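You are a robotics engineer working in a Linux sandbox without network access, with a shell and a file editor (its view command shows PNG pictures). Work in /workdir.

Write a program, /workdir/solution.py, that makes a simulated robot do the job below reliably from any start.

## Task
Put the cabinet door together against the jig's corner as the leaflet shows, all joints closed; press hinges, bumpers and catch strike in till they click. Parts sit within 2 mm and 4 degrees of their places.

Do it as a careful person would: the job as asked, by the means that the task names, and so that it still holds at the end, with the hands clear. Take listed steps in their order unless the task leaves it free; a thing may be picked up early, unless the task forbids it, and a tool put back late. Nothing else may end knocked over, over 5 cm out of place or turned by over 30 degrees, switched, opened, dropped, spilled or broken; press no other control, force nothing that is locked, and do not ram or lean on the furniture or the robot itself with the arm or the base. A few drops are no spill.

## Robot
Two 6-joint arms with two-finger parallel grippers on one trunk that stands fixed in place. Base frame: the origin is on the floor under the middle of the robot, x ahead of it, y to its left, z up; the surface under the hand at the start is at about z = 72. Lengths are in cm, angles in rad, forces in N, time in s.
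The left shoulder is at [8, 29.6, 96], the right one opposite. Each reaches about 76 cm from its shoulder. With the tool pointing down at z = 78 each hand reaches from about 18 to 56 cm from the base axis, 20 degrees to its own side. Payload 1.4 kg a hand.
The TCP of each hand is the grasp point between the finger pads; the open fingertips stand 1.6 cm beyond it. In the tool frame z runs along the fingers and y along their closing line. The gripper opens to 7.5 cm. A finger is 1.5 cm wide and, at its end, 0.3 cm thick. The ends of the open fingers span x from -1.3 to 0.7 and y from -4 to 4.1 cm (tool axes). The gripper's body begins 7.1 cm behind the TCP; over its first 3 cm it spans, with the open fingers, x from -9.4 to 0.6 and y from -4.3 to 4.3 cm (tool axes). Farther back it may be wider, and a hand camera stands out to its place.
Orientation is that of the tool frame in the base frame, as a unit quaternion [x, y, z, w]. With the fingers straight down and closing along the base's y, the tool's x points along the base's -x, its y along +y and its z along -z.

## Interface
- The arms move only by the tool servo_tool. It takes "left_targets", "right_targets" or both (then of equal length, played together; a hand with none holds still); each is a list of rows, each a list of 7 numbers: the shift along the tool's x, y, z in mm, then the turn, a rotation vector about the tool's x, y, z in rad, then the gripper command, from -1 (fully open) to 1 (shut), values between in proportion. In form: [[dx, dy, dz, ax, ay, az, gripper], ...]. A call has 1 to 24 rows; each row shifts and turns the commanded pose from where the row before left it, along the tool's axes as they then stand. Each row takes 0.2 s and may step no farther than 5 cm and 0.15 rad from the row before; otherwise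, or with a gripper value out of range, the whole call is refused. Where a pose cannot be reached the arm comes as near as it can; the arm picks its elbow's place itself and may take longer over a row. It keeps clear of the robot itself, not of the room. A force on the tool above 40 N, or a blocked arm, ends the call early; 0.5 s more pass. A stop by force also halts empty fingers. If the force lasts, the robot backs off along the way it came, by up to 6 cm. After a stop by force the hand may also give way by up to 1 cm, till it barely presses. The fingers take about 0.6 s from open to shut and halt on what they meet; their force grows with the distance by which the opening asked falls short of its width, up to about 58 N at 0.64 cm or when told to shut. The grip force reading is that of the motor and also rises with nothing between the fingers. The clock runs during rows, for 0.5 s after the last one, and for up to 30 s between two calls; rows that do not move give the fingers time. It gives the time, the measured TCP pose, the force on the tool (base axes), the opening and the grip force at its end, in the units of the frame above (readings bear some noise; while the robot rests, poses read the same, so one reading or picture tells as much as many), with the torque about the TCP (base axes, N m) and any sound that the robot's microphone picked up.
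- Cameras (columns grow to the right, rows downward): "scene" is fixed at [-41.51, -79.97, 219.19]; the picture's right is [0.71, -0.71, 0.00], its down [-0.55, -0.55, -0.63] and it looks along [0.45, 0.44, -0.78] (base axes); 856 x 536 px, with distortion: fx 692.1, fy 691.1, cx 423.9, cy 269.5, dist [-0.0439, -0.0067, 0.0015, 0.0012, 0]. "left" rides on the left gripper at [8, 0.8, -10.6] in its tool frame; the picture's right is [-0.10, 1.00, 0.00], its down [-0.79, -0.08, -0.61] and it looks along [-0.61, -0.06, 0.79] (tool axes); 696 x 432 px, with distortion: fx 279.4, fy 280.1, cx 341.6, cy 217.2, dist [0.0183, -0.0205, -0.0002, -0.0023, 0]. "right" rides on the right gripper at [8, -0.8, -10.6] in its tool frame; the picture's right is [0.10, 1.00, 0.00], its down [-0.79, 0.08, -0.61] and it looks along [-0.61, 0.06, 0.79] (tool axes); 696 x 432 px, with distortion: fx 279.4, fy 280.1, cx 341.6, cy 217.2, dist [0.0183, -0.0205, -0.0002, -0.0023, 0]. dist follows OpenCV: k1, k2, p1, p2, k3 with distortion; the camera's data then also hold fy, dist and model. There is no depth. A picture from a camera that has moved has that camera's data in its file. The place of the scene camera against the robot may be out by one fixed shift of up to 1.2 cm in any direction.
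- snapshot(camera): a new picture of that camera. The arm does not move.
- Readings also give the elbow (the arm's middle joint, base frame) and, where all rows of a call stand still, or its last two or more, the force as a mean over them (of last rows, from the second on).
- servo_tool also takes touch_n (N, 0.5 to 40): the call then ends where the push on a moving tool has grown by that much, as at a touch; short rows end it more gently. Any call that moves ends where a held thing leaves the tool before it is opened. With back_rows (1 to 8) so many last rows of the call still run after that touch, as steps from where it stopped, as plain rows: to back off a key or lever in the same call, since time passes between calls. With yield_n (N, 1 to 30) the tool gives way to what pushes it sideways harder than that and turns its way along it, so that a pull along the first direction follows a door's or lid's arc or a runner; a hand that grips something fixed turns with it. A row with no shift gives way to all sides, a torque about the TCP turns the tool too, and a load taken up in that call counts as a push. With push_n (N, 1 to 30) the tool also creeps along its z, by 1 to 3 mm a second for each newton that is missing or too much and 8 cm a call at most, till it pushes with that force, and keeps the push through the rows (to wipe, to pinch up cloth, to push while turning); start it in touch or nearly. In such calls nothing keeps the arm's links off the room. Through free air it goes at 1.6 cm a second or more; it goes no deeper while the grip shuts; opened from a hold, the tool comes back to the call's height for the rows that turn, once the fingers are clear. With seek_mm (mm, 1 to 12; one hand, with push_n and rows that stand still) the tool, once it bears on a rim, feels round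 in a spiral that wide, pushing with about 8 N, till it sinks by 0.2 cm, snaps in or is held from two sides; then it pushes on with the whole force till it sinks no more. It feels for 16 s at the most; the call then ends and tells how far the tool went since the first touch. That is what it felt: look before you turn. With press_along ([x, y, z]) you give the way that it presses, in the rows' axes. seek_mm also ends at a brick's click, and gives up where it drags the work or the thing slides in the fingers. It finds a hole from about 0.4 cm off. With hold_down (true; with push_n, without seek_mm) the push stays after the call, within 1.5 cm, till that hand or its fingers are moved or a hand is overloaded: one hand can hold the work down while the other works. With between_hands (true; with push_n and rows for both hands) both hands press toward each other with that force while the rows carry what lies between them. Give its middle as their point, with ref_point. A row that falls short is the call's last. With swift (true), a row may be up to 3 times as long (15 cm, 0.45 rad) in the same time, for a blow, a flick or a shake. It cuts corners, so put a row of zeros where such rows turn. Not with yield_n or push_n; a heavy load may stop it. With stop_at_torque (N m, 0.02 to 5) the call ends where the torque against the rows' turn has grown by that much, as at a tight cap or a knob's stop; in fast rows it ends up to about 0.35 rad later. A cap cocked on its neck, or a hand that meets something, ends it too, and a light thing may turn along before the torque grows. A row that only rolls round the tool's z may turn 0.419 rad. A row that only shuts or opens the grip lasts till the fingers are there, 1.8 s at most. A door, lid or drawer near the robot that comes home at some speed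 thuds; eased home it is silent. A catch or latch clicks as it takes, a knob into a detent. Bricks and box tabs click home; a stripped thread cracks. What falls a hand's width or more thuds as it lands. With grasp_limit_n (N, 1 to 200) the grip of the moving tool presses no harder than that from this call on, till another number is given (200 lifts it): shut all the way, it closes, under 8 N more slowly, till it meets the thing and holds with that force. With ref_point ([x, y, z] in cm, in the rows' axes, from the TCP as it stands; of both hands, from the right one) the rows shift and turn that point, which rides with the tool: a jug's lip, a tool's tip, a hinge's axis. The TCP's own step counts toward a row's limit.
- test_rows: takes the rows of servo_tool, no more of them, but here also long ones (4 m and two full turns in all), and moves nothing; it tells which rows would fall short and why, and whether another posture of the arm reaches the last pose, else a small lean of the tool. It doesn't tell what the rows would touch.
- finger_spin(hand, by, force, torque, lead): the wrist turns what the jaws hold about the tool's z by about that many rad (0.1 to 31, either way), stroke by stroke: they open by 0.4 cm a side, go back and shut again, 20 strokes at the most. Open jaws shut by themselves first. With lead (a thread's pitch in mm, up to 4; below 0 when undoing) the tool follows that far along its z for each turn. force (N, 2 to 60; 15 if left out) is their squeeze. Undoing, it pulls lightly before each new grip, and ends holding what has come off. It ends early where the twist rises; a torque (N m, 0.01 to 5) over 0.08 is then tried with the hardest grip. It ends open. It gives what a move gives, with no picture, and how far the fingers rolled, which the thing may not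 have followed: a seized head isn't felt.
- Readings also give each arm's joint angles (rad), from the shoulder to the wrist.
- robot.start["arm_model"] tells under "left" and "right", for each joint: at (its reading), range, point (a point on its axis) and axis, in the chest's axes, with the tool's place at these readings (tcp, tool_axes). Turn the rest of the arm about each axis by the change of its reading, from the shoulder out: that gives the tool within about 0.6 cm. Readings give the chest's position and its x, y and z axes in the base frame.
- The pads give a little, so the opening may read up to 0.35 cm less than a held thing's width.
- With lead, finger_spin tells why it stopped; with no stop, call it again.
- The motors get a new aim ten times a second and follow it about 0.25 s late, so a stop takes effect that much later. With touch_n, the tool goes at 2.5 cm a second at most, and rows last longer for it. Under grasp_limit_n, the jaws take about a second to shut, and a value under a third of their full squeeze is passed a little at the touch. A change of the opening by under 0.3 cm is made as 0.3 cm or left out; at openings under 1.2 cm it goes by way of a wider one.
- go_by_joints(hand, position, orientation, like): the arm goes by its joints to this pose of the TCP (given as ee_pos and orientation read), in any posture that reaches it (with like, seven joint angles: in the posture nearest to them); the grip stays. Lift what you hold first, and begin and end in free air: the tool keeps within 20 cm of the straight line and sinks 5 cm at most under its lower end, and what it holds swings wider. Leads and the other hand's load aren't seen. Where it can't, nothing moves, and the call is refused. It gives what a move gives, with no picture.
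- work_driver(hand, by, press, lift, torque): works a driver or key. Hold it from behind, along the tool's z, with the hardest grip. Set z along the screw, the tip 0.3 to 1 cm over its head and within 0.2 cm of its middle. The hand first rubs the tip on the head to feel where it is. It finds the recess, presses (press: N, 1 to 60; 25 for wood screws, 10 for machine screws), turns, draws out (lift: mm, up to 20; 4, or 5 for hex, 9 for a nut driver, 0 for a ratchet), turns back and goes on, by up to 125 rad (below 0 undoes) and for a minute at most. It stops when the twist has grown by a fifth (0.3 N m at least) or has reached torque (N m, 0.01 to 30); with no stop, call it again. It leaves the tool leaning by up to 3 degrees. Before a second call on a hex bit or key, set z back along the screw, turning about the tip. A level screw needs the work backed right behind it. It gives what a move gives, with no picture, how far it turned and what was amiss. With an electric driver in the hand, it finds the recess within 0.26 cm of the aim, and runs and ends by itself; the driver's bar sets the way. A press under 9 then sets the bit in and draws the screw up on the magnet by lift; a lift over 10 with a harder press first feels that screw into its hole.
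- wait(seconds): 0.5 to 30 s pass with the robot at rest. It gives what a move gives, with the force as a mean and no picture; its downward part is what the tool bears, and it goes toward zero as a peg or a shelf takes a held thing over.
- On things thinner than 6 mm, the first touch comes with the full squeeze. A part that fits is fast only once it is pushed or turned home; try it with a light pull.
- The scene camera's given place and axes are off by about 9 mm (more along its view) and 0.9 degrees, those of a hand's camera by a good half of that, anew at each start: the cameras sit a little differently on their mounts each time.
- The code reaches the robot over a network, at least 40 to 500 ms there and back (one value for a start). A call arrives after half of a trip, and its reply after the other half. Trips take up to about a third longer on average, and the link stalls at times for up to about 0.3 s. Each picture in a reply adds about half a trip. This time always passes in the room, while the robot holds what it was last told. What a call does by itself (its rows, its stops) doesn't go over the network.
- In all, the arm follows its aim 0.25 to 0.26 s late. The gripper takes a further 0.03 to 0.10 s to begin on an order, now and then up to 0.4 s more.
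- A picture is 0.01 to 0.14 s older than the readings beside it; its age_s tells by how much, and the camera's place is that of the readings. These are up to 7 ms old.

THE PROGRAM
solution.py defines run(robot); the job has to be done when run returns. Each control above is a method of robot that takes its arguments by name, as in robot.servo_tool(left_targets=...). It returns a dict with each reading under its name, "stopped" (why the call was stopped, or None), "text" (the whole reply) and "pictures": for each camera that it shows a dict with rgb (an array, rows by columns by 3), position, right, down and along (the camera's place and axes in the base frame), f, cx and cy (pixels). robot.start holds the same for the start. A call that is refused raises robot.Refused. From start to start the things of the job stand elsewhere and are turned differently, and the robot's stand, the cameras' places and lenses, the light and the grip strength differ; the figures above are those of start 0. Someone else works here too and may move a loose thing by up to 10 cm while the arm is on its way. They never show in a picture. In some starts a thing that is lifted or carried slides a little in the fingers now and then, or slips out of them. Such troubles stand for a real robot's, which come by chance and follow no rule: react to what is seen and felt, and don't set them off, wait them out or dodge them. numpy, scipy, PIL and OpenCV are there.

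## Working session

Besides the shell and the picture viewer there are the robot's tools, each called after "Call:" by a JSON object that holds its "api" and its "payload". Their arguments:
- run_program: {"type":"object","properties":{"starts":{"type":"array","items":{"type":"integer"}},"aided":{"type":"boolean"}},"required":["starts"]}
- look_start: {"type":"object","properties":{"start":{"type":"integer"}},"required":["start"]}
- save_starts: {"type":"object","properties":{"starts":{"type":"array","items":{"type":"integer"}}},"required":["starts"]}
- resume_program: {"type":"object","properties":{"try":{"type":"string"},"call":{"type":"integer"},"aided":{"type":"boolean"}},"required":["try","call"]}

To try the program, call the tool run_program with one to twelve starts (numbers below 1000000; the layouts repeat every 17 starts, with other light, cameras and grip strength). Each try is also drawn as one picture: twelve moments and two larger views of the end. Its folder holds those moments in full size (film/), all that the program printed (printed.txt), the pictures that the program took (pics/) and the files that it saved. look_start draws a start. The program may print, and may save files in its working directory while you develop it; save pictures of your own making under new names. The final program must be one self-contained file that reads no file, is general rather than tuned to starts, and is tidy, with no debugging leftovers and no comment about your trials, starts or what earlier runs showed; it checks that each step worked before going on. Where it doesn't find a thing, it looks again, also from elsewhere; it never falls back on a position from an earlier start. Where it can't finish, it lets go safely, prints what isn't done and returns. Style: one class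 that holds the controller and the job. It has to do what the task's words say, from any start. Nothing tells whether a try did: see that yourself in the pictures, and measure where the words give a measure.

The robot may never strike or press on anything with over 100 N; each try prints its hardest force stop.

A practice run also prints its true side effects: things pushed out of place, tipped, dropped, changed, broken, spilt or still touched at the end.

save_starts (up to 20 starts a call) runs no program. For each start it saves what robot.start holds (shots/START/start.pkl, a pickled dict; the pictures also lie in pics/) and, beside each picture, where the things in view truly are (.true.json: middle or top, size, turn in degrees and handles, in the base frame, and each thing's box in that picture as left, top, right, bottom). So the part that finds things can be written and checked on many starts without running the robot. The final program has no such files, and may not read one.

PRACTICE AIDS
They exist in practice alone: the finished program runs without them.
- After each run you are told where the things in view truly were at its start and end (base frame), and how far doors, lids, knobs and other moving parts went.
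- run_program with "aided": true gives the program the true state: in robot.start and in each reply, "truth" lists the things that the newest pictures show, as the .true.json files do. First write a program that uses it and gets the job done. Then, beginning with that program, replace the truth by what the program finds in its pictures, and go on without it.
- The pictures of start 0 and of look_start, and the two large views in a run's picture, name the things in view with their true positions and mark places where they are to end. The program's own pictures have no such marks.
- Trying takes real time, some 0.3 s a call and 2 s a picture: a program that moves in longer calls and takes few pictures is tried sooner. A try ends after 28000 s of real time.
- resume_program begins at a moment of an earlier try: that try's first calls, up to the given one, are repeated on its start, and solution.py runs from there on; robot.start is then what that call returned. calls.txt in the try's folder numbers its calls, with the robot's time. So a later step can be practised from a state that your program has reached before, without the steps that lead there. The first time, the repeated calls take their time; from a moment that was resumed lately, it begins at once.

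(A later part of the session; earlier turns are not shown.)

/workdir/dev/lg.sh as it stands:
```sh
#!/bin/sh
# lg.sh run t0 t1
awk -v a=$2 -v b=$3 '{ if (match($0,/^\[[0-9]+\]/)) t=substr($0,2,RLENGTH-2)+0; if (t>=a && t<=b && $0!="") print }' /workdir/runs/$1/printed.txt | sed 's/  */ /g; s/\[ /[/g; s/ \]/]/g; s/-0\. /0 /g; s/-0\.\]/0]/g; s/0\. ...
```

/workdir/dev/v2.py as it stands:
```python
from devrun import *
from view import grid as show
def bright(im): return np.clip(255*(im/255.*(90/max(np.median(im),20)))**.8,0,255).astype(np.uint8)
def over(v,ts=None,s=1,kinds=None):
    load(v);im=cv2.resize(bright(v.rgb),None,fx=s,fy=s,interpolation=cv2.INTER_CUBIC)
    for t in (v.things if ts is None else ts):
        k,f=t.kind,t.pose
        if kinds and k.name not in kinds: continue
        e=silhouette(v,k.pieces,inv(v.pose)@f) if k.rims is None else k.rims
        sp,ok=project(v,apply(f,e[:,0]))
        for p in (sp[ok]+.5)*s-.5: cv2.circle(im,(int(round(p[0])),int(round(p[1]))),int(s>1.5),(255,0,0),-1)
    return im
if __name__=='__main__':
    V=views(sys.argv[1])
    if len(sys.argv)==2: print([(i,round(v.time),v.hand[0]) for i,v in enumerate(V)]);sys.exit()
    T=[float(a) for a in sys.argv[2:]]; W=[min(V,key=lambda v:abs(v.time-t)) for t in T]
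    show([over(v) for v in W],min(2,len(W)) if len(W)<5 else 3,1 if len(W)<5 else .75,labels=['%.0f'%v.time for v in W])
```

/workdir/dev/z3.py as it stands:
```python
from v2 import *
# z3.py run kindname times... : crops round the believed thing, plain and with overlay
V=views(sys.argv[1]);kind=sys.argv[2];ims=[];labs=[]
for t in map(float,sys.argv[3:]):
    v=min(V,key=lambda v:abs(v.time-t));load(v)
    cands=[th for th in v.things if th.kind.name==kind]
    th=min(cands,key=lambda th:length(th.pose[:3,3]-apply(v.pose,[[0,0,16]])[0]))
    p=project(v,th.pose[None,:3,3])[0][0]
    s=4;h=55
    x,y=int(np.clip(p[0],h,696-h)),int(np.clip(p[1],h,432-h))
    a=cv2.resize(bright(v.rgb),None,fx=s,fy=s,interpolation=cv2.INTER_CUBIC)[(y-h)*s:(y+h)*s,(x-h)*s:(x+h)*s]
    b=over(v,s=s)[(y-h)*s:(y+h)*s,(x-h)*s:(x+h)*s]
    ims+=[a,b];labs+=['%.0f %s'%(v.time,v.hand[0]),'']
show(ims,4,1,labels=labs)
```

View /workdir/v/a.png

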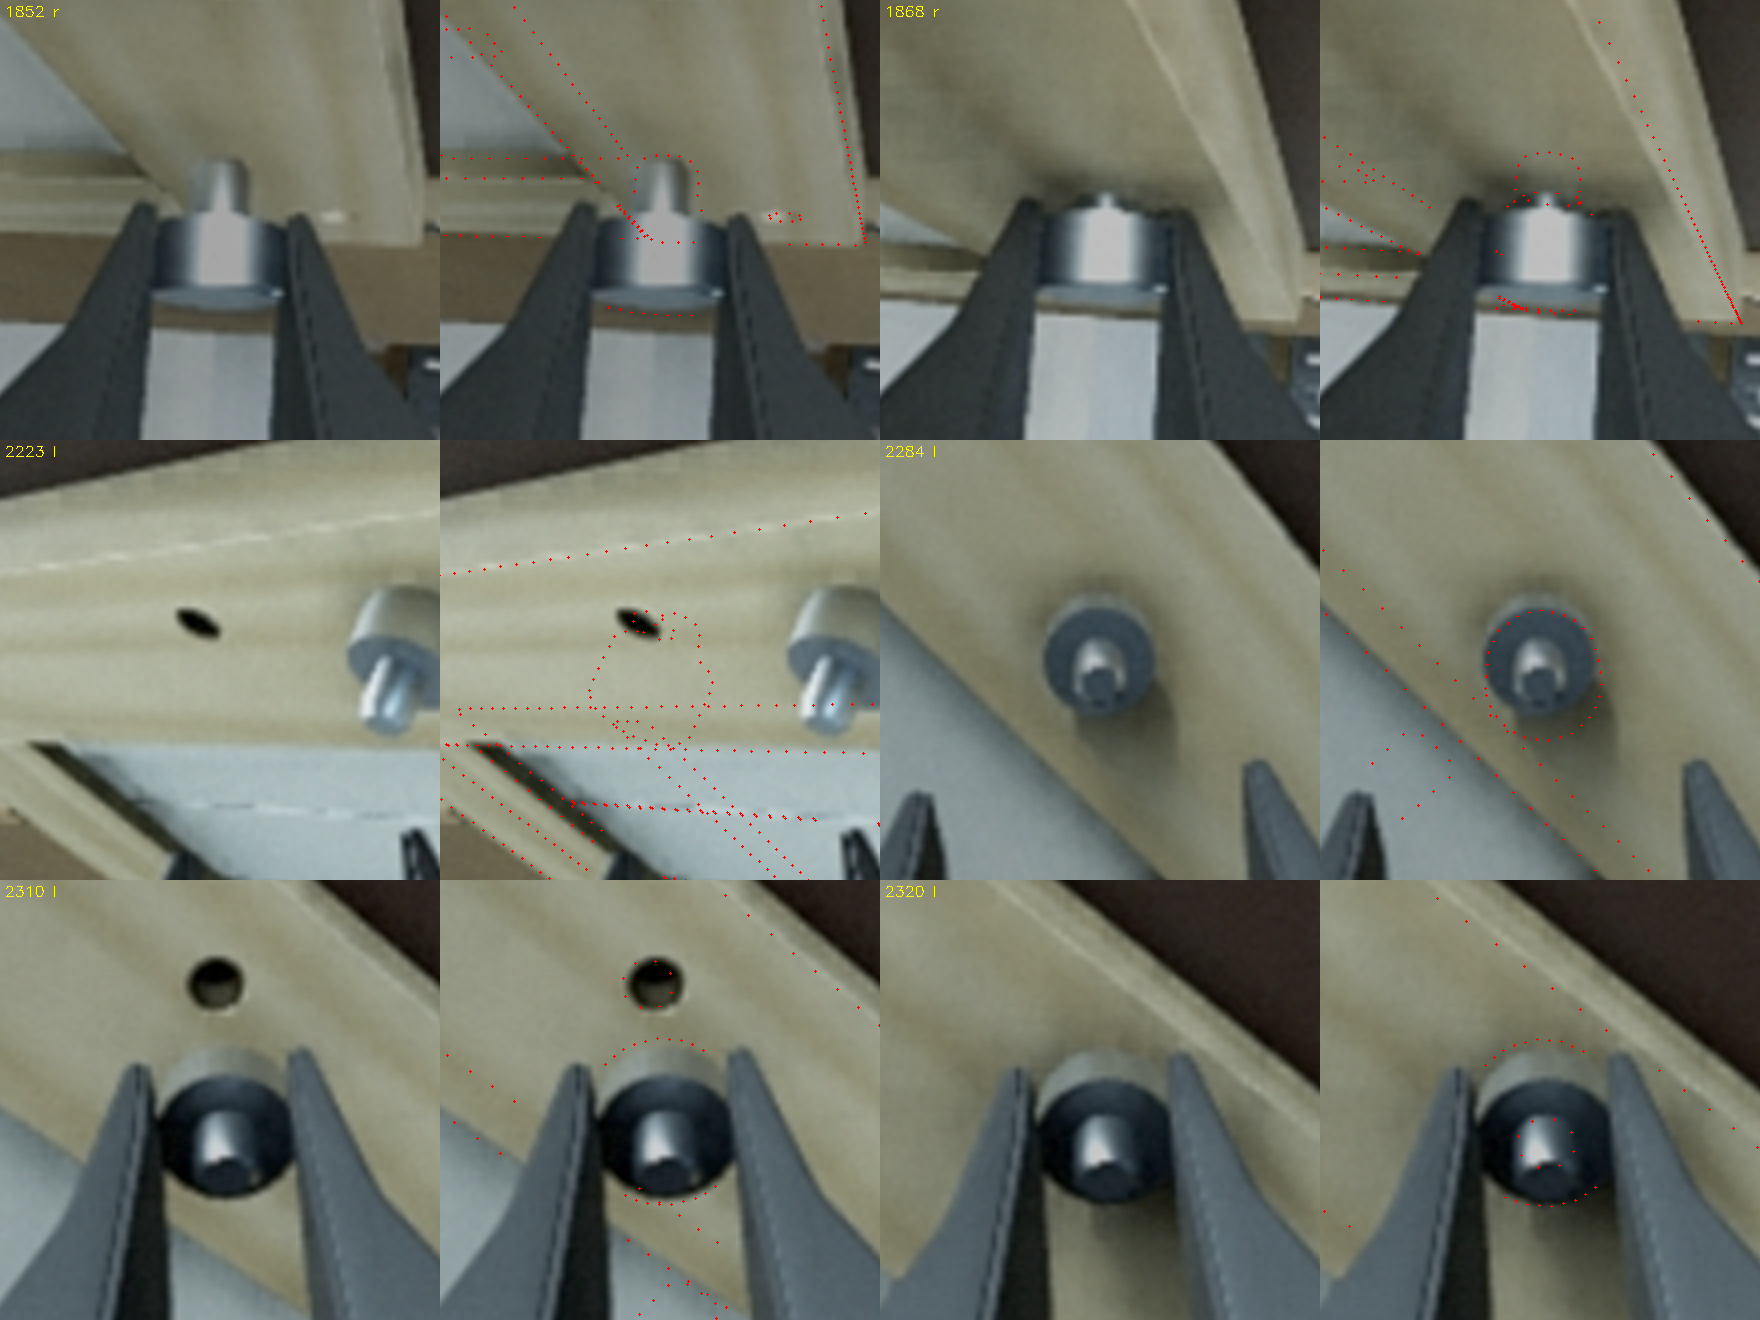

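```bash
cd /workdir; sh dev/lg.sh 045_start121 1455 1600 170; sh dev/lg.sh 045_start121 1760 1880 170;  cd dev; python3 z3.py 045_start121 "catch strike" 1470 1495 1510 1545 1800 1815 1840 1850
```

```text
[1460] plan catch strike r 3.2 = 1.3+0.5+1.4+0.0 GOAL [-21.2 -14. 2.3] 1.0 z [-0.13 -0.03 -0.99] [-0.11 0.07 -0.99] cam 0.1 0.1 w 1.8 1.9 
[1469] fit catch strike 1.08 0.7 [0.24 -0.01 0 0 0 0.] [-23.51 -54.98 0.2]
[1487] closed 1.63 [-0.13 0.06 -0.04 0 0 0]
[1491] fit catch strike 1.06 0.77 [0 0.01 0 0 0 0.] [-23.52 -54.87 4.28]
[1491] in hand True 1.63 [-0.38 -0.01 1.57]
[1500] anchor 0.92 [0.05 0.08 0.11 -0.28 0.75 -0.19]
[1500] fit catch stile 0.86 0.86 [-0.01 0 0 0 0 0.] [-20.26 -14. 0.95]
[1503] fit catch strike 0.64 0.67 [0 0 0 0 0 0.] [-21.41 -14.21 5.08]
[1503] in hand True 1.63 [-0.38 -0.01 1.57]
[1512] fit catch stile 0.79 0.79 [0.12 0.04 0.12 0 0.01 0] [-20.13 -13.96 1.07]
[1512] fit catch strike 0.67 0.63 [-0.26 0.15 0 0 0 0.] [-22.32 -14.06 2.83]
[1512] at [-1.18 0.21 0.] way [0.97 0.26 0.] turn [0.22 -0.67 0.26]
[1518] touched 0 [-0.61 0.08 0.01] -0.01
[1523] swept [0.1 -0.03 -0.08] 0.08
[1526] swept [0.12 -0.09 -0.12] 0.12
[1527] wiggled 3.5 [0.11 0.02 -0.14] 0.14
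[1530] wiggled 5 [-0.03 0.13 -0.17] 0.17
[1532] wiggled 6 [0.1 0.01 -0.16] 0.16
[1535] wiggled 7 [0.07 0.05 -0.16] 0.16
[1538] wiggled 7 [0.06 0.01 -0.09] 0.09
[1544] swept [0.12 -0.1 -0.09] 0.09
[1546] wiggled 3.5 [0.04 0.14 -0.12] 0.12
[1549] wiggled 5 [-0.07 0.17 -0.18] 0.18
[1552] wiggled 6 [0.1 0.04 -0.14] 0.14
[1554] wiggled 7 [0.08 -0.01 -0.14] 0.14
[1557] wiggled 7 [0.09 0.01 -0.08] 0.08
[1558] fit catch stile 0.84 0.84 [0.11 0.11 0.12 0 0.01 0] [-20.14 -13.89 1.07]
[1558] at [0.08 -0.06 -0.09] way [0.97 0.26 0.] turn [3.21 0.75 -0.18]
[1564] touched 0 [-0.37 -0.35 0.01] -0.02
[1569] swept [0.31 -0.2 -0.02] 0.01
[1572] swept [1.1 -0.24 -0.04] 0.03
[1573] fit catch stile 0.83 0.83 [0.1 0.11 0.11 -0.01 0.01 -0.01] [-20.15 -13.89 1.06]
[1573] at [1.11 -0.25 -0.03] way [0.97 0.26 0.] turn [0.16 -1.06 -0.17]
[1580] touched 0.15 [-0.3 -0.05 0.02] -0.02
[1584] swept [0.11 -0.07 -0.11] 0.11
[1587] swept [0.14 -0.11 -0.08] 0.08
[1589] wiggled 3.5 [0.12 -0.04 -0.1] 0.10
[1591] wiggled 5 [0 0.04 -0.15] 0.15
[1594] wiggled 6 [0.12 -0.04 -0.13] 0.13
[1597] wiggled 7 [0.12 -0.07 -0.13] 0.13
[1600] wiggled 7 [0.11 -0.08 -0.08] 0.08
[1763] swept [0.28 -0.49 -0.06] 0.01
[1766] swept [1.27 -0.44 -0.07] 0.02
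[1766] FAILED RuntimeError("the catch strike doesn't go into its hole")
[1778] fit catch strike 0.84 0.65 [0 0.01 0 0 0 0.] [-23.64 -54.88 3.22]
[1778] in hand True 1.63 [-0.08 -0.02 1.03]
[1790] put 0.38 [0.24 -0.02 0.38 0 -0.01 0]
[1804] again catch strike 0.01 [-23.49 -54.78 0.21]
[1804] find catch strike 0.67 [-22.8 -56.29 0.13] [0 0 1.]
[1804] find catch strike 0.16 [-19.19 -55.73 0.17] [0 0 1.]
[1804] find catch strike 0.11 [-22.8 -47.95 1.12] [1. 0.01 0.]
[1804] find catch strike 0.06 [-26.8 -64.05 0.3] [0.43 -0.9 0.]
[1804] plan catch strike r 4.1 = 1.6+0.6+2.0+0.0 GOAL [-21.3 -14. 2.3] 1.0 z [0 0 -1.] [0 0 -1.] cam -0.0 -0.0 w 1.8 1.1 
[1819] fit catch strike 0.61 0.45 [-0.16 0.11 0 0 0 0.] [-22.96 -56.18 0.2]
[1827] closed 1.82 [-0.12 0.1 0.01 0 0 0]
[1831] fit catch strike 0.51 0.28 [0 0.03 -0.02 0 0 0] [-22.94 -56.17 4.29]
[1831] in hand True 1.82 [0.46 0 1.6]
[1842] anchor 0.95 [0.05 -0.01 0.08 -0.28 0.34 -0.03]
[1842] fit catch stile 0.92 0.92 [0.07 0.2 0 0 0 0] [-20.19 -13.8 0.95]
[1846] fit catch strike 0.69 0.38 [0.01 0.02 0.02 0 0 0] [-21.16 -13.81 5.41]
[1846] in hand True 1.79 [0.48 -0.01 1.59]
[1855] fit catch stile 0.88 0.88 [-0.01 0 0.04 0 0 0.] [-20.19 -13.8 0.99]
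[1855] fit catch strike 0.64 0.27 [0 -0.34 0 0 0 0.] [-21.36 -15.02 2.74]
[1855] at [-1.22 -0.15 0.] way [0.26 0.97 0.] turn [0.17 -0.18 -0.14]
[1861] touched 0 [-0.45 -0.23 -0.03] 0.03
[1866] swept [-0.35 0 0.] -0.00
[1870] swept [0.67 -0.08 -0.01] 0.01
[1871] fit catch stile 0.87 0.87 [-0.04 -0.14 0.05 0 0 0] [-20.23 -13.94 1.]
[1871] at [0.83 -0.08 -0.02] way [0.26 0.97 0.] turn [0.19 -0.08 0.03]
[1877] touched 0 [-0.33 -0.01 -0.04] 0.03
```

View /workdir/v/a.png

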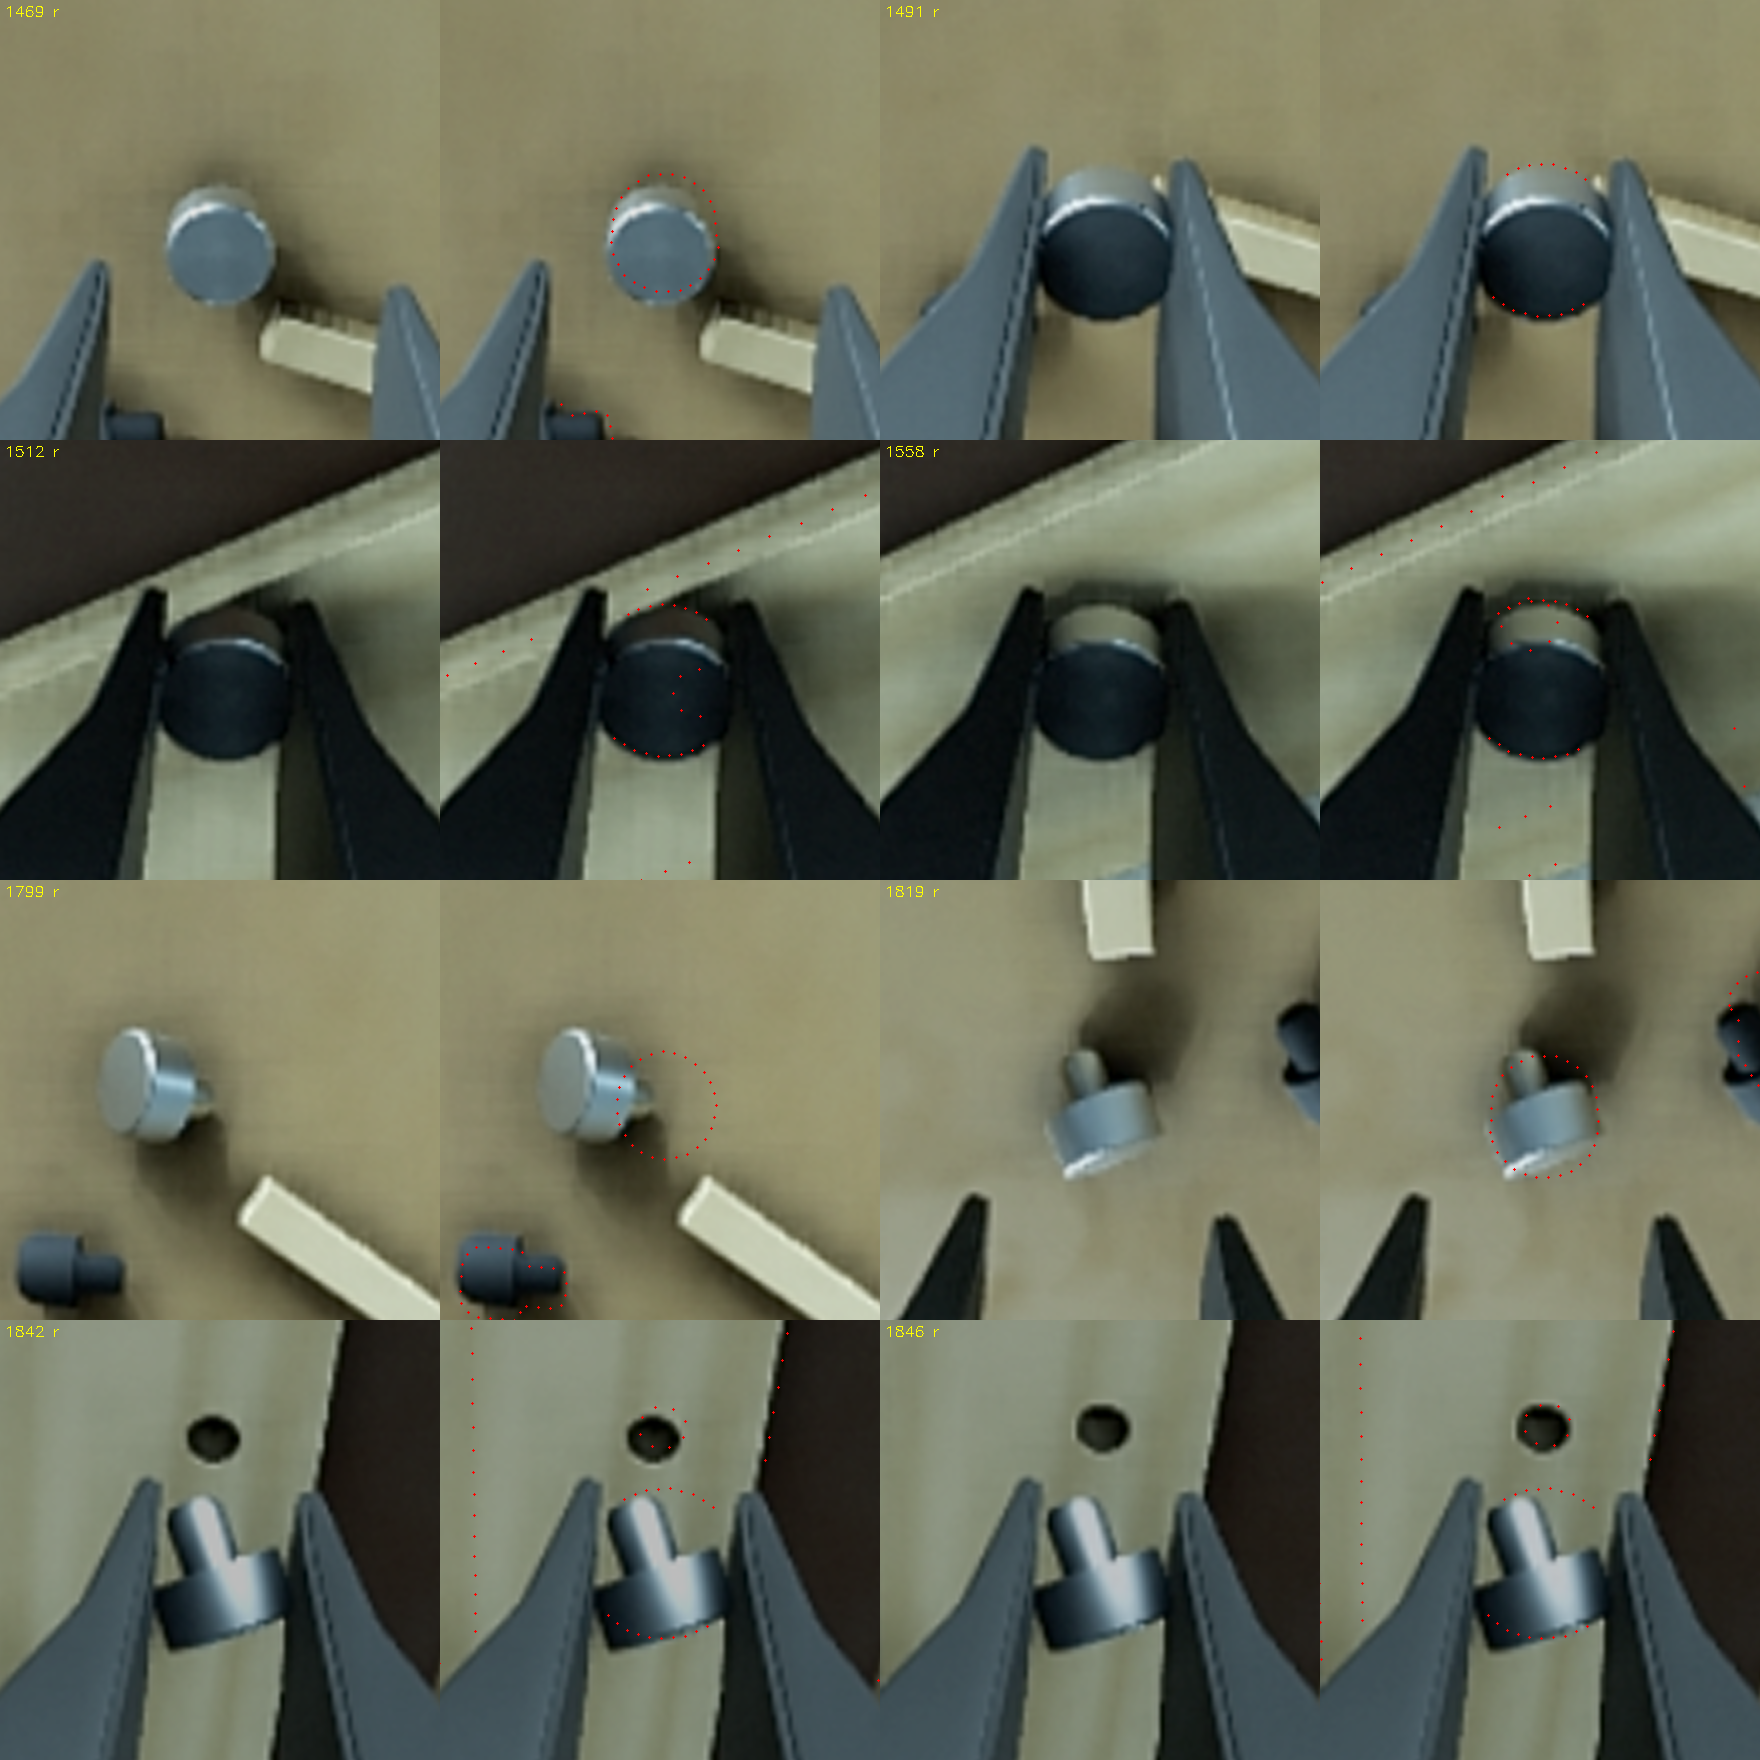

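```bash
cd /workdir; grep -n "plan \|FAILED\|loosen\|dragged\|Not done\|CHECKPOINT" runs/045_start88/printed.txt | grep -v "plan plank\|plan rail" | cut -c1-210 | tail -70
```

```text
41:CHECKPOINT cal call 126 t 247.9
56:[248] plan bumper r 30.6 = 1.6+0.1+1.1+27.8 stage [-24.  -55.4   0.1] 0.0 z [ 0.11 -0.07 -0.99] [-0.07 -0.11 -0.99] cam 0.1 0.1 w 1.4 1.9 
66:CHECKPOINT clear call 158 t 302.3
68:[302] plan hinge stile l 3.9 = 1.1+1.4+1.4+0.0 GOAL [ -7.5 -15.4   1.6] 1.0 z [ 0.5   0.02 -0.87] [-0.   -0.5  -0.87] cam -0.5 -0.5 w 5.5 1.1 
93:CHECKPOINT b1 call 225 t 430.5
118:CHECKPOINT b2 call 282 t 527.1
147:CHECKPOINT b3 call 342 t 632.3
174:CHECKPOINT b4 call 399 t 728.8
205:CHECKPOINT b5 call 465 t 837.7
282:[1136] FAILED RuntimeError("the rail doesn't go home")
330:[1325] FAILED RuntimeError("the rail doesn't go home")
383:[1511] FAILED RuntimeError("the rail doesn't go home")
409:CHECKPOINT b6 call 932 t 1619.2
411:[1619] plan catch stile l 3.9 = 1.1+1.6+1.1+0.0 GOAL [-21.8 -15.3   1. ] 1.0 z [ 0.  0. -1.] [-0. -0. -1.] cam -0.0 -0.0 w 5.5 1.9 
436:CHECKPOINT b7 call 995 t 1738.0
438:[1738] plan hinge r 36.5 = 5.9+2.3+1.7+26.6 stage [-16.5 -39.3   0.6] 1.0 z [ 0.71  0.1  -0.7 ] [ 0.    0.87 -0.5 ] cam -0.7 0.9 w 1.7 1.9 
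439:[1738] plan hinge r 36.5 = 5.9+2.3+1.7+26.6 stage [-16.5 -39.3   0.6] 1.0 z [ 0.71  0.1  -0.7 ] [ 0.    0.87 -0.5 ] cam -0.7 0.9 w 1.7 1.9 
447:[1790] plan hinge l 17.7 = 6.8+1.5+9.4+0.0 GOAL [-2.2 -6.   1.9] 1.0 z [-0.01 -0.79 -0.61] [ 0.79  0.   -0.61] cam -0.8 -0.8 w 1.7 2.8 
472:CHECKPOINT h1 call 1079 t 1892.4
474:[1892] plan hinge l inf = inf+2.2+inf+inf GOAL [ -2.2 -22.    1.9] 1.0 z [-0.9   0.07 -0.43] [-0.26  0.    0.97] cam 0.9 0.3 w 1.7 3.7 SKEW -50
475:[1892]  loosen [22.99 23.04 23.06 23.63 23.95 24.04] [[-5.0, 0.0], [-4.6, -1.9], [-4.6, 1.9], [-3.5, 0.0], [-7.0, 0.0], [-6.5, -2.7]]
479:[1931]  dragged [-5.  0.  0.] [-4.44  0.32 -0.09  0.   -0.03  0.01]
480:[1932]  dragged [-5.  0.  0.] [-4.58  0.24 -0.08 -0.   -0.02  0.01]
481:[1934]  dragged [-5.  0.  0.] [-4.58  0.24 -0.07  0.   -0.02  0.01]
483:[1948] plan hinge r 66.4 = 7.0+4.7+4.4+50.4 stage [-21.5  11.3   1.3] -0.3 z [ 0.66 -0.31 -0.69] [ 0.2   0.7  -0.68] cam -0.7 -0.7 w 1.25 1.9 
491:[2001] plan hinge l 42.4 = 1.2+1.4+1.3+38.5 stage [-21.5  11.3   1.3] -0.3 z [-0.22  0.13 -0.97] [ 0.13  0.22 -0.97] cam 0.3 0.3 w 1.7 2.8 
499:[2053] plan hinge r 30.1 = 9.0+2.3+1.8+17.0 stage [-16.5 -48.5   0.6] 1.0 z [ 0.35  0.61 -0.71] [-0.   -0.87 -0.5 ] cam -0.7 0.9 w 1.7 1.1 
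507:[2112] plan hinge r 8.7 = 3.2+1.0+4.5+0.0 GOAL [ -2.2 -22.    1.9] 1.0 z [-0.01  0.5  -0.87] [ 0.5   0.   -0.87] cam -0.5 -0.5 w 1.7 2.8 
534:[2242] FAILED RuntimeError("the hinge isn't in its hole")
555:[2462] FAILED RuntimeError('no hinge is seen')
575:[2660] plan hinge l inf = inf+2.2+inf+0.0 GOAL [ -3.1 -22.1   1.9] 1.0 z [ 0.84  0.18 -0.51] [-0.26  0.    0.97] cam 0.9 0.3 w 1.7 0.6 
576:[2660] plan hinge l inf = inf+2.2+inf+0.0 GOAL [ -3.1 -22.1   1.9] 1.0 z [ 0.84  0.18 -0.51] [-0.26  0.    0.97] cam 0.9 0.3 w 1.7 0.6 
577:[2660]  loosen [20.46 20.68 20.82 21.11 21.34 21.78] [[-0.0, -3.5], [-1.3, -3.2], [-1.3, 3.2], [0.0, 3.5], [-0.0, -5.0], [-2.5, -2.5]]
581:[2686]  dragged [-0.  -3.5  0. ] [-1.04 -4.3  -2.02 -0.02  0.05  0.  ]
602:[2921] plan hinge l inf = inf+2.2+inf+0.0 GOAL [ -3.1 -22.1   1.9] 1.0 z [ 0.91  0.05 -0.42] [-0.26  0.    0.97] cam 0.9 0.3 w 1.7 0.6 
603:[2921] plan hinge l inf = inf+2.2+inf+0.0 GOAL [ -3.1 -22.1   1.9] 1.0 z [ 0.91  0.05 -0.42] [-0.26  0.    0.97] cam 0.9 0.3 w 1.7 0.6 
604:[2921]  loosen [19.85 19.96 20.22 20.22 20.23 20.24] [[-1.7, -4.2], [-1.7, 4.2], [-4.2, -1.7], [-3.2, -3.2], [-4.5, 0.0], [-4.2, 1.7]]
608:[2953]  dragged [-1.72 -4.16  0.  ] [-3.04 -5.1  -2.01 -0.03  0.06 -0.  ]
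630:[3227] plan hinge l inf = inf+2.2+inf+0.0 GOAL [ -3.1 -22.1   1.9] 1.0 z [ 0.93  0.01 -0.37] [-0.26  0.    0.97] cam 0.9 0.3 w 1.7 0.6 
631:[3227] plan hinge l inf = inf+2.2+inf+0.0 GOAL [ -3.1 -22.1   1.9] 1.0 z [ 0.93  0.01 -0.37] [-0.26  0.    0.97] cam 0.9 0.3 w 1.7 0.6 
632:[3227]  loosen [20.45 20.72 20.86 21.34 21.39 21.61] [[-2.1, -5.1], [-2.1, 5.1], [-0.0, -5.5], [-2.7, -6.5], [0.0, 5.5], [-5.1, -2.1]]
636:[3256]  dragged [-2.1  -5.08  0.  ] [-3.27 -5.98 -2.01 -0.03  0.05 -0.  ]
658:[3470] plan hinge l inf = inf+2.2+inf+0.0 GOAL [ -3.1 -22.1   1.9] 1.0 z [ 0.92 -0.05 -0.38] [-0.26  0.    0.97] cam 0.9 0.3 w 1.7 0.6 
659:[3470] plan hinge l 57.5 = 9.1+2.2+1.9+44.3 stage [-11.5  11.3   1.3] -0.3 z [ 0.76 -0.02 -0.64] [-0.   -0.67 -0.74] cam -0.8 -0.7 w 1.7 1.1 
682:[3743] plan hinge l inf = inf+2.2+inf+0.0 GOAL [ -3.1 -22.1   1.9] 1.0 z [ 0.91  0.04 -0.42] [-0.26  0.    0.97] cam 0.9 0.3 w 1.7 0.6 
683:[3743] plan hinge l inf = inf+2.2+inf+0.0 GOAL [ -3.1 -22.1   1.9] 1.0 z [ 0.91  0.04 -0.42] [-0.26  0.    0.97] cam 0.9 0.3 w 1.7 0.6 
684:[3743]  loosen [19.89 19.94 20.24 20.37 20.38 20.55] [[-1.7, -4.2], [-1.7, 4.2], [-0.0, -4.5], [0.0, 4.5], [-3.2, -3.2], [-3.2, 3.2]]
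688:[3771]  dragged [-1.72 -4.16  0.  ] [-2.88 -4.9  -1.87 -0.02  0.05  0.  ]
709:[4033] plan hinge l inf = inf+2.2+inf+0.0 GOAL [ -3.1 -22.1   1.9] 1.0 z [ 0.91  0.08 -0.41] [-0.26  0.    0.97] cam 0.9 0.3 w 1.7 0.6 
710:[4033] plan hinge l inf = inf+2.2+inf+0.0 GOAL [ -3.1 -22.1   1.9] 1.0 z [ 0.91  0.08 -0.41] [-0.26  0.    0.97] cam 0.9 0.3 w 1.7 0.6 
711:[4033]  loosen [20.47 20.54 20.84 21.01 21.32 21.36] [[-2.1, -5.1], [-2.1, 5.1], [-0.0, -5.5], [0.0, 5.5], [-2.7, -6.5], [-5.1, -2.1]]
715:[4062]  dragged [-2.1  -5.08  0.  ] [-3.22 -5.76 -1.8  -0.03  0.05  0.  ]
731:    self.loosen(thing, goals, count % 3 + (3.5 if thing.kind is HINGE else 1.5))
733:  File "/workdir/dev/door.py", line 1873, in loosen
756:CHECKPOINT crash call 2069 t 4083.2
```

```bash
cd /workdir; cat dev/src/25_fit.py; cat dev/src/30_find.py
```

```text
# ---------------------------------------------------------------- fitting a part's edges to pictures

def silhouette(view, pieces, local):
    """Points and directions, in the part's frame, along the outline of its convex pieces at this pose."""
    flats = [pixels(view, apply(local, piece)) for piece in pieces]
    hulls = [cv2.convexHull(flat, clockwise=True, returnPoints=False)[:, 0] for flat in flats]
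    rows = []
    for i, (piece, flat, hull) in enumerate(zip(pieces, flats, hulls)):
        ring = np.append(hull, hull[0])
        travelled = np.r_[0, np.cumsum(length(np.diff(flat[ring], axis=0)))]
        marks = np.arange(1, travelled[-1], max(3, travelled[-1] / 60))
        side = np.searchsorted(travelled, marks) - 1
        direction = np.diff(piece[ring], axis=0)[side]
        points = piece[ring[side]] + direction * ((marks - travelled[side]) / np.diff(travelled)[side])[:, None]
        spots, outside = pixels(view, apply(local, points)), np.ones(len(points), bool)
        for j, other in enumerate(hulls):
            if j != i:
                corners = flats[j][other]
                inward = unit(np.roll(corners, -1, 0) - corners)[:, ::-1] * [1, -1]
                outside &= ((spots[:, None] - corners) * inward).sum(2).min(1) < -1
        rows.append(np.stack([points, unit(direction)], 1)[outside])
    return np.concatenate(rows)


def edge_matches(view, kind, frame, reach):
    """Looks across each visible edge of the model, this many cm either way, for steps in the picture's tones.

    Returns the edges, their pixels and outward normals, and for each its steps' offsets and strengths.
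    """
    local = inv(view.pose) @ frame
    edges = silhouette(view, kind.pieces, local) if kind.rims is None else kind.rims
    edges = edges[project(view, apply(frame, edges[:, 0]))[1]]
    spots = pixels(view, apply(local, edges[:, 0]))
    along = unit(pixels(view, apply(local, edges[:, 0] + 0.05 * edges[:, 1])) - spots)
    normals = along[:, ::-1] * [-1, 1]
    span = np.clip(reach * view.lens[0, 0] / length(local[:3, 3]), 3, 24)
    offsets = np.arange(-round(span) - 1, round(span) + 1.1, 0.5)
    lines = spots[:, None] + normals[:, None] * offsets[:, None]
    profile = np.mean([sample(view.tones, lines + along[:, None] * k) for k in (-1.2, 0, 1.2)], 0, np.float32)
    steps = (profile[:, :-3] - profile[:, 3:]) / 1.5
    # The lens blurs in linear light, so an edge lies nearer to its bright side than the steepest step does.
    light = profile[:, :-3, 0] + profile[:, 3:, 0]
    steps[..., 0] *= 1.1 * light / (ndimage.maximum_filter1d(light, 11) + 1)
    slope = np.maximum(steps @ TINTS[kind.colour], 0.4 * length(steps))
    before, peak, after = slope[:, :-2], slope[:, 1:-1], slope[:, 2:]
    strength = peak ** 3 / (peak ** 3 + 8 ** 3) * (peak >= before) * (peak > after)
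    strength *= sample(view.clear, lines[:, 2:-3], cv2.INTER_NEAREST)
    if kind.rims is not None:
        strength[:, 1:] *= np.cumprod(1 - 0.6 * strength, 1)[:, :-1]
    found = offsets[2:-3] + 0.25 + 0.25 * np.clip((after - before) / (2 * peak - before - after + 1e-6), -1, 1)
    return edges, spots, normals, found, strength


def edge_equations(view, frame, matches, blur):
    """Normal equations for the twist that takes the frame's edges to their matches, and which are there already."""
    edges, spots, normals, found, strength = matches
    points = apply(frame, edges[:, 0])
    local = apply(inv(view.pose), points)
    scale = view.lens[0, 0] / length(local)[:, None]
    gaps = found - ((pixels(view, local) - spots) * normals).sum(1, keepdims=True)
    likely = strength * np.exp(-0.5 * (gaps / np.maximum(blur * scale, 0.8)) ** 2)
    weight = likely.sum(1) / (likely.sum(1) + 0.1) / (1 + (0.06 * scale[:, 0]) ** 2)
    error = (likely * gaps).sum(1) / (likely.sum(1) + 1e-9)
    across = np.column_stack([normals, -(normals * local[:, :2]).sum(1) / local[:, 2]]) @ view.pose[:3, :3].T
    rows = np.column_stack([across, np.cross(points - frame[:3, 3], across)]) * view.lens[0, 0] / local[:, 2:]
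    hits = np.minimum(2 * (strength * (np.abs(gaps) < np.maximum(1.2, 0.07 * scale))).sum(1), 1)
    return rows.T * weight @ rows, rows.T @ (weight * error), hits


def stages(reach):
    """How far edges are looked for, and how widely their matches are then weighed, from coarse to fine."""
    return (reach, np.array([0.6, 0.4, 0.25]) * reach), (reach / 2, np.array([0.15, 0.08, 0.05]) * reach), (0.15, [0.02] * 2)


def fit_edges(kind, guess, views, freedom, reach=0.6):
    """The pose near the guess at which the model's edges lie on the pictures', and the share of them that do.

    The rows of freedom are the twists by which the guess may be off. A board's long sides fit even where it has slid
    along them, so the share is no more than its ends and holes allow.
    """
    state = np.zeros(len(freedom))
    for span, blurs in stages(reach):
        matches = [edge_matches(view, kind, nudged(guess, state @ freedom), span) for view in views]
        for blur in blurs:
            frame = nudged(guess, state @ freedom)
            normal, drive, hits = zip(*(edge_equations(view, frame, *pair, blur) for view, *pair in zip(views, matches)))
            normal = freedom @ sum(normal) @ freedom.T + np.eye(len(state))
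            state = state + np.linalg.solve(normal, freedom @ sum(drive) - state)
    hits, edges = np.concatenate(hits), np.concatenate([match[0] for match in matches])
    ends = hits[np.abs(edges[:, 1] @ kind.lengthwise) < 0.7]
    return nudged(guess, state @ freedom), min(hits.sum() / (len(hits) + 5), 0.2 + (ends.sum() + 1) / (len(ends) + 1))


def best_fit(kind, guesses, views, freedom, reach):
    return max((fit_edges(kind, guess, views, freedom, reach) for guess in guesses), key=lambda fit: fit[1])


def consensus(kind, guess, views, freedom):
    """The mean of the fits to each view alone, and their least share; that is 0 if they differ by more than the views' errors."""
    frames, shares = zip(*(fit_edges(kind, guess, [view], freedom) for view in views))
    twists = twist_between(guess, np.array(frames))
    return nudged(guess, twists.mean(0)), min(shares) * (length(np.ptp(twists, axis=0) * np.repeat([1, 8], 3)) < 0.45)


def loose(shift, height, tilt, yaw):
    """How far a pose may be off: level shift and height in cm, tilt and yaw in degrees."""
    return np.diag([shift, shift, height, *np.radians([tilt, tilt, yaw])])


def registration(views, prior, information, things):
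    """The calibration state that also puts the edges of things (kind, pose, freedom) where the views show them."""
    ends = np.cumsum([len(prior)] + [len(freedom) for _, _, freedom in things])
    information = linalg.block_diag(information, np.eye(ends[-1] - ends[0]))
    state = prior = np.r_[prior, np.zeros(ends[-1] - ends[0])]
    columns = np.eye(len(state))
    for span, blurs in stages(0.5):
        matches = {}
        for blur in blurs:
            cameras, slopes = modelled_cameras(views, state[:ends[0]])
            normal, drive = information.copy(), information @ (prior - state)
            for (i, view), (j, (kind, guess, freedom)) in itertools.product(enumerate(views), enumerate(things)):
                own = freedom.T @ columns[ends[j]:ends[j + 1]]
                view.pose, frame = cameras[i], nudged(guess, own @ state)
                if (i, j) not in matches:
                    matches[i, j] = edge_matches(view, kind, frame, span)
                square, pull, _ = edge_equations(view, frame, matches[i, j], blur)
                rows = own - carried(view.pose[:3, 3], frame[:3, 3]) @ slopes[6 * i:6 * i + 6] @ columns[:ends[0]]
                normal += rows.T @ square @ rows
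                drive += rows.T @ pull
            state = state + np.linalg.solve(normal, drive)
    return state[:ends[0]]
# ---------------------------------------------------------------- finding parts

CELL, MAP_LOW, MAP_HIGH = 0.125, np.array([-40, -90]), np.array([30, 50])


def under(relief, points):
    """What a map of the bench holds under these points."""
    cells = np.clip(np.round((points[..., :2] - MAP_LOW) / CELL).astype(int), 0, np.array(relief.shape[:2]) - 1)
    return relief[cells[..., 0], cells[..., 1]]


def overhead(views, colour, points):
    """The likeness to a material at these points, as a mean over the views; the nearer ones count more."""
    total, weights = np.zeros((2, *points.shape[:-1]), np.float32)
    for view in views:
        spots, seen = project(view, points)
        weight = 1 / ((points[seen] - np.float32(view.pose[:3, 3])) ** 2).sum(1)
        total[seen] += weight * likeness(sample(view.tones, spots[seen]), colour)
        weights[seen] += weight
    return total / (weights + 1e-5)


def footprint(image, low, cell, pieces, value=1):
    """Fills in the plan of convex pieces on a map that begins at low."""
    for piece in pieces:
        outline = cv2.convexHull(np.round((piece[:, 1::-1] - low[::-1]) / cell * 16).astype(np.int32))
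        cv2.fillConvexPoly(image, outline, value, shift=4)
    return image


def placed(kind, frame):
    return [apply(frame, piece) for piece in kind.pieces]


def standing_out(likely, plan):
    """For each place of the plan on the map, how much likelier its inside is than a band round it."""
    band = cv2.dilate(plan, np.ones((3, 3)), iterations=4) - plan
    return cv2.matchTemplate(likely, plan / plan.sum() - band / band.sum(), cv2.TM_CCORR)


def lying(kind, count):
    """The ways that a part can lie with its middle over the origin, at so many headings."""
    frames = []
    for rest in kind.rests:
        upright_and_round = len(kind.turns) > 2 and abs(rest[2, 2]) > 0.9
        centred = pose(-apply(rest, [kind.middle])[0] * (X + Y)) @ rest
        frames += list(turned(Z, np.linspace(0, 360, 1 if upright_and_round else count, False)) @ centred)
    return np.array(frames)


def proposals(kind, views, low, high, ground, count):
    """Rough poses on the ground, the best first, at which the kind's plan stands out from its surroundings."""
    radius = length(kind.points - kind.middle).max()
    cell = np.clip(radius / 25, 0.15, 0.3)
    size = int(radius / cell) + 8
    points = plane(low - size * cell, high + size * cell, cell, 0)
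    points[..., 2] = under(ground, points)
    height = 2 * kind.half[2] if kind.rims is not None else min(np.ptp(kind.points[:, 0]) / 2, 1.3)
    likely = overhead(views, kind.colour, points + np.float32(height * Z))
    likely[points[..., 2] > 3.5] = 0
    points = points[size:-size, size:-size]
    frames = lying(kind, int(8 * radius) + 4)
    best, which = np.full(points.shape[:2], -1.0), np.zeros(points.shape[:2], int)
    for index, frame in enumerate(frames):
        pieces = placed(kind, frame)[:1 if kind.rims is not None else None]
        plan = footprint(np.zeros((2 * size + 1,) * 2, np.float32), np.full(2, -size * cell), cell, pieces)
        score = standing_out(likely, plan)
        which[score > best] = index
        best = np.maximum(best, score)
    found = []
    for _ in range(count):
        at = np.unravel_index(best.argmax(), best.shape)
        found.append(pose(points[at]) @ frames[which[at]])
        best[length(points - points[at]) < max(2, np.ptp(kind.points[:, :2], axis=0).min())] = -1
    return found


def best_views(views, kind, frame, count=4):
    """The views that show the most of a part, and the largest."""
    def worth(view):
        return project(view, apply(frame, kind.points))[1].mean() ** 2 / length(view.pose[:3, 3] - frame[:3, 3])

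    return sorted(views, key=worth, reverse=True)[:count]


def in_front(piece):
    """The part of a convex piece, given in a camera's frame, that lies before the camera."""
    near, far = piece[piece[:, 2] <= 2, None], piece[piece[:, 2] > 2]
    return np.concatenate([far, *near + (far - near) * (2 - near[..., 2:]) / (far - near)[..., 2:]])


def masked(view, pieces):
    """The view with these convex pieces left out of what it shows clearly."""
    back = inv(view.pose)
    local = [in_front(piece) for piece in (apply(back, piece) for piece in pieces) if piece[:, 2].max() > 2]
    return SimpleNamespace(**{**vars(view), "clear": paint(view.clear.copy(), view, local, 0, margin=2)})


def zoomed(view, spot, cell, size):
    """The part of a view round a spot, so many pixels either way, at about so many cm a pixel."""
    scale = length(view.pose[:3, 3] - spot) / view.lens[0, 0] / cell
    corner = size - scale * pixels(view, apply(inv(view.pose), [spot]))[0]
    warp = np.array([[scale, 0, corner[0]], [0, scale, corner[1]], [0, 0, 1]])
    tones, clear = (cv2.warpAffine(image, warp[:2], (2 * size + 1,) * 2) for image in (view.tones, view.clear))
    return SimpleNamespace(pose=view.pose, lens=warp @ view.lens, distortion=view.distortion, tones=tones, clear=clear)


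def overlaps(kind, frames, shifts, views):
    """For each pose and each shift of it, from 0 to 1: how nearly the outline covers a patch of its material and no more."""
    spot = apply(frames[0], [kind.middle])[0]
    cell = max(0.09, length(kind.points - kind.middle).max() / 22)
    size, spare = 40, int(1.5 * length(shifts).max() / cell) + 2
    total, weights = np.zeros((2, len(frames), len(shifts)))
    for view in views:
        patch = zoomed(view, spot, cell, size + spare)
        clear = patch.clear.astype(np.float32)
        likely = likeness(patch.tones, kind.colour) * clear
        at = pixels(patch, apply(inv(view.pose), spot + shifts)) - size
        for i, frame in enumerate(frames):
            inside = paint(np.zeros_like(clear), patch, placed(kind, inv(view.pose) @ frame), 1)[spare:-spare, spare:-spare]
            band = cv2.dilate(inside, np.ones((3, 3)), iterations=5) - inside
            hit, stray, seen = (cv2.matchTemplate(image, part, cv2.TM_CCORR) / (inside.sum() + 1)
                                for image, part in ((likely, inside), (likely, band), (clear, inside)))
            ratio = hit / (stray + 0.8 * seen + 0.2)
            total[i] += sample(seen * (ratio + cv2.dilate(ratio, np.ones((3, 3)))) / 2, at)
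            weights[i] += sample(seen, at)
    return np.maximum(total, 0) / np.maximum(weights, 0.5)


def likely_poses(kind, views, guess, reach):
    """The few poses near a guess in which a piece of hardware best matches the pictures, however it lies."""
    middle = apply(guess, [kind.middle])[0]
    spot = np.r_[middle[:2], apply(guess, kind.points)[:, 2].min()]
    frames, steps = pose(spot) @ lying(kind, 30 if kind is HINGE else 16), np.linspace(-reach, reach, 25)
    shifts = grid(steps, steps, [0])
    scores = overlaps(kind, frames, shifts, best_views(views, kind, guess, 3))
    return [pose(shifts[scores[i].argmax()]) @ frames[i] for i in np.argsort(-scores.max(1))[:4]]


def marks_seen(kind, frame, views):
    """From -1 to 1, how much darker a board's marks look than their mirror images across its long axis."""
    if not len(kind.marks):
        return 0
    spots, contrasts = apply(frame, [kind.marks, kind.marks * (2 * (kind.lengthwise + Z) - 1)]), [0]
    for view in views:
        pixel, seen = project(view, spots)
        dark, light = sample(view.tones, pixel)[..., 0] + 1.0
        contrasts += list(((light - dark) / (light + dark))[seen.all(0)])
    return np.mean(np.clip(4 * np.array(contrasts), -1, 1))


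def find_jig(views):
    """The jig's pose in the frame of the views, by its dark plate."""
    best, middle = (-1, None), pose([13.25, 15.25, 0])
    for level in (71.8, 72.6, 73.4):
        points = plane([5, -45], [80, 60], 0.3, level)
        likely = np.pad(overhead(views, PLATE, points), 80)
        for frame in turned(Z, np.arange(-30, 31, 2)) @ middle:
            plan, low = np.zeros((161, 161), np.float32), np.full(2, -24)
            footprint(plan, low, 0.3, [apply(frame, box((-26.5, 0), (-30.5, 0), (0, 0)))])
            score = standing_out(likely, footprint(plan, low, 0.3, apply(frame, STRIPS), 0))
            if score.max() > best[0]:
                best = score.max(), pose(points.reshape(-1, 3)[score.argmax()]) @ frame
    return best_fit(JIG, pose(grid(*[[-0.4, 0.4]] * 3)) @ best[1], views, loose(1, 0.6, 0, 2), 0.8)


def find_wall(views):
    """The x at which the bench ends."""
    points = plane([5, -62], [40, 30], 0.25, BENCH)
    return points[(np.percentile(overhead(views, TABLE, points), 85, axis=1) > 0.5).sum(), 0, 0]


def wall_pieces(wall):
    return [grid([wall], [y, y + 10], [BENCH, 10, 30]) for y in range(-120, 70, 10)]


def clutter(views, things, wall):
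    """A height map of whatever dark or metal stands on the bench: what no two pictures see past."""
    points = plane(MAP_LOW, MAP_HIGH, 2 * CELL, BENCH)
    inside = (points[..., 0] > -28) & (points[..., 0] < wall - 0.8) & (points[..., 1] < 30)
    white = [piece for thing in things if thing.kind.colour == WHITE for piece in placed(thing.kind, thing.pose)]
    verdicts = []
    for view in views:
        solid = np.maximum(likeness(view.tones, METAL), likeness(view.tones, RUBBER)) > 0.4
        verdicts.append(np.where(solid, masked(view, white + wall_pieces(wall)).clear, 2 * view.clear))
    heights = np.full(inside.shape, BENCH, np.float32)
    for level in np.arange(0.2, 12, 0.5):
        column = np.float32(points[inside] * [1, 1, 0] + level * Z)
        votes = np.array([sample(verdict, project(view, column)[0], cv2.INTER_NEAREST) * project(view, column)[1]
                          for view, verdict in zip(views, verdicts)])
        solid, free = (votes == 1).sum(0), (votes == 2).sum(0)
        inside[inside] = (solid >= 2) & (free < np.maximum(2, solid / 3))
        heights[inside] = level + 0.5
    # Low specks, and blobs that lie mostly on known things, are screws, glare or those things themselves.
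    known = footprint(np.zeros(inside.shape, np.uint8), MAP_LOW, 2 * CELL,
                      [piece for thing in things for piece in placed(thing.kind, thing.pose)])
    blobs, count = ndimage.label(ndimage.binary_dilation(heights > BENCH, iterations=2))
    labels = np.arange(count + 1)
    false = (ndimage.mean(cv2.dilate(known, np.ones((13, 13))), blobs, labels) > 0.5) | (ndimage.maximum(heights, blobs, labels) < 2)
    heights[false[blobs] | ndimage.binary_dilation(known, iterations=3)] = BENCH
    # What is tall near the wall leans on it, as the leaflets do.
    heights[np.logical_or.accumulate((heights > 12) & (points[..., 0] > wall - 17))] = 30
    heights[points[..., 0] > wall] = 60
    return heights.repeat(2, 0).repeat(2, 1)


def tilted(frame):
    return frame[2, 2] < np.cos(0.04)


def resting(kind, frame, ground):
    """The pose in which a level board, let down from above this pose, comes to lie on what a height map shows."""
    spots = grid(*(np.linspace(0.2 - half, half - 0.2, int(5 * half)) for half in kind.half[:2]), [1])
    slope_x, slope_y, level = optimize.linprog(Z, -spots, -under(ground, apply(frame, spots)), bounds=(None, None)).x
    return pose((level + kind.half[2] - frame[2, 3]) * Z) @ frame @ pose(turn=np.arctan([slope_y, -slope_x, 0]))


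def freedom_of(kind, frame):
    """How a part's pose may differ from the way that it was taken to lie."""
    if kind.rims is None:
        return loose(0.6, 0.3, 5, 10) if kind is HINGE else loose(0.5, 0.1, 0, 15)
    return loose(0.6, 0.4, 8, 3) if kind is PLANK or tilted(frame) else loose(0.6, 0, 0, 4)


def viewing_distance(kind):
    return 18 + length(kind.points).max() / 2


def fitted(kind, guess, views, plain, freedom, reach):
    """The pose fitted from a guess, its score (about 1 for the real thing, below 0.5 for none) and the share of its edges seen.

    The plain views are the same ones without what looks like the part's material but is something else.
    """
    count = 3 if kind.rims is None else 6
    frame, share = fit_edges(kind, guess, best_views(views, kind, guess, count), freedom, reach)
    if kind.rims is not None:
        return frame, share, share
    cover = overlaps(kind, [frame], np.zeros((1, 3)), best_views(plain, kind, guess, count)).item()
    return frame, 1.45 * share ** 0.3 * cover ** 1.5, share


def judged(kind, guess, views, plain):
    """As fitted, but it also counts whether a board's marks are there and whether hardware lies as it mostly does."""
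    frame, score, _ = fitted(kind, guess, views, plain, freedom_of(kind, guess), 0.5 if kind.rims is None else 0.8)
    if len(kind.marks):
        score *= 0.55 + 0.55 * marks_seen(kind, frame, best_views(views, kind, frame, 6))
    elif kind.rims is None and abs(frame[2, 2] - kind.rests[int(kind is HINGE), 2, 2]) > 0.5:
        score *= 0.86
    return frame, score * (1.15 if kind is BUMPER else 1)


def exposed(thing, relief):
    """The thing's kind without those rims that lie against or under something else, and those pieces that are in a hole."""
    kind = SimpleNamespace(**vars(thing.kind))
    if kind.rims is not None:
        points = apply(thing.pose, kind.rims[:, 0])
        kind.rims = kind.rims[points[:, 2] > under(relief, points)[:, 2] + 0.1]
    elif thing.home:
        kind.pieces = [piece for piece in kind.pieces if piece[:, 2].max() > 0]
    return kind
```

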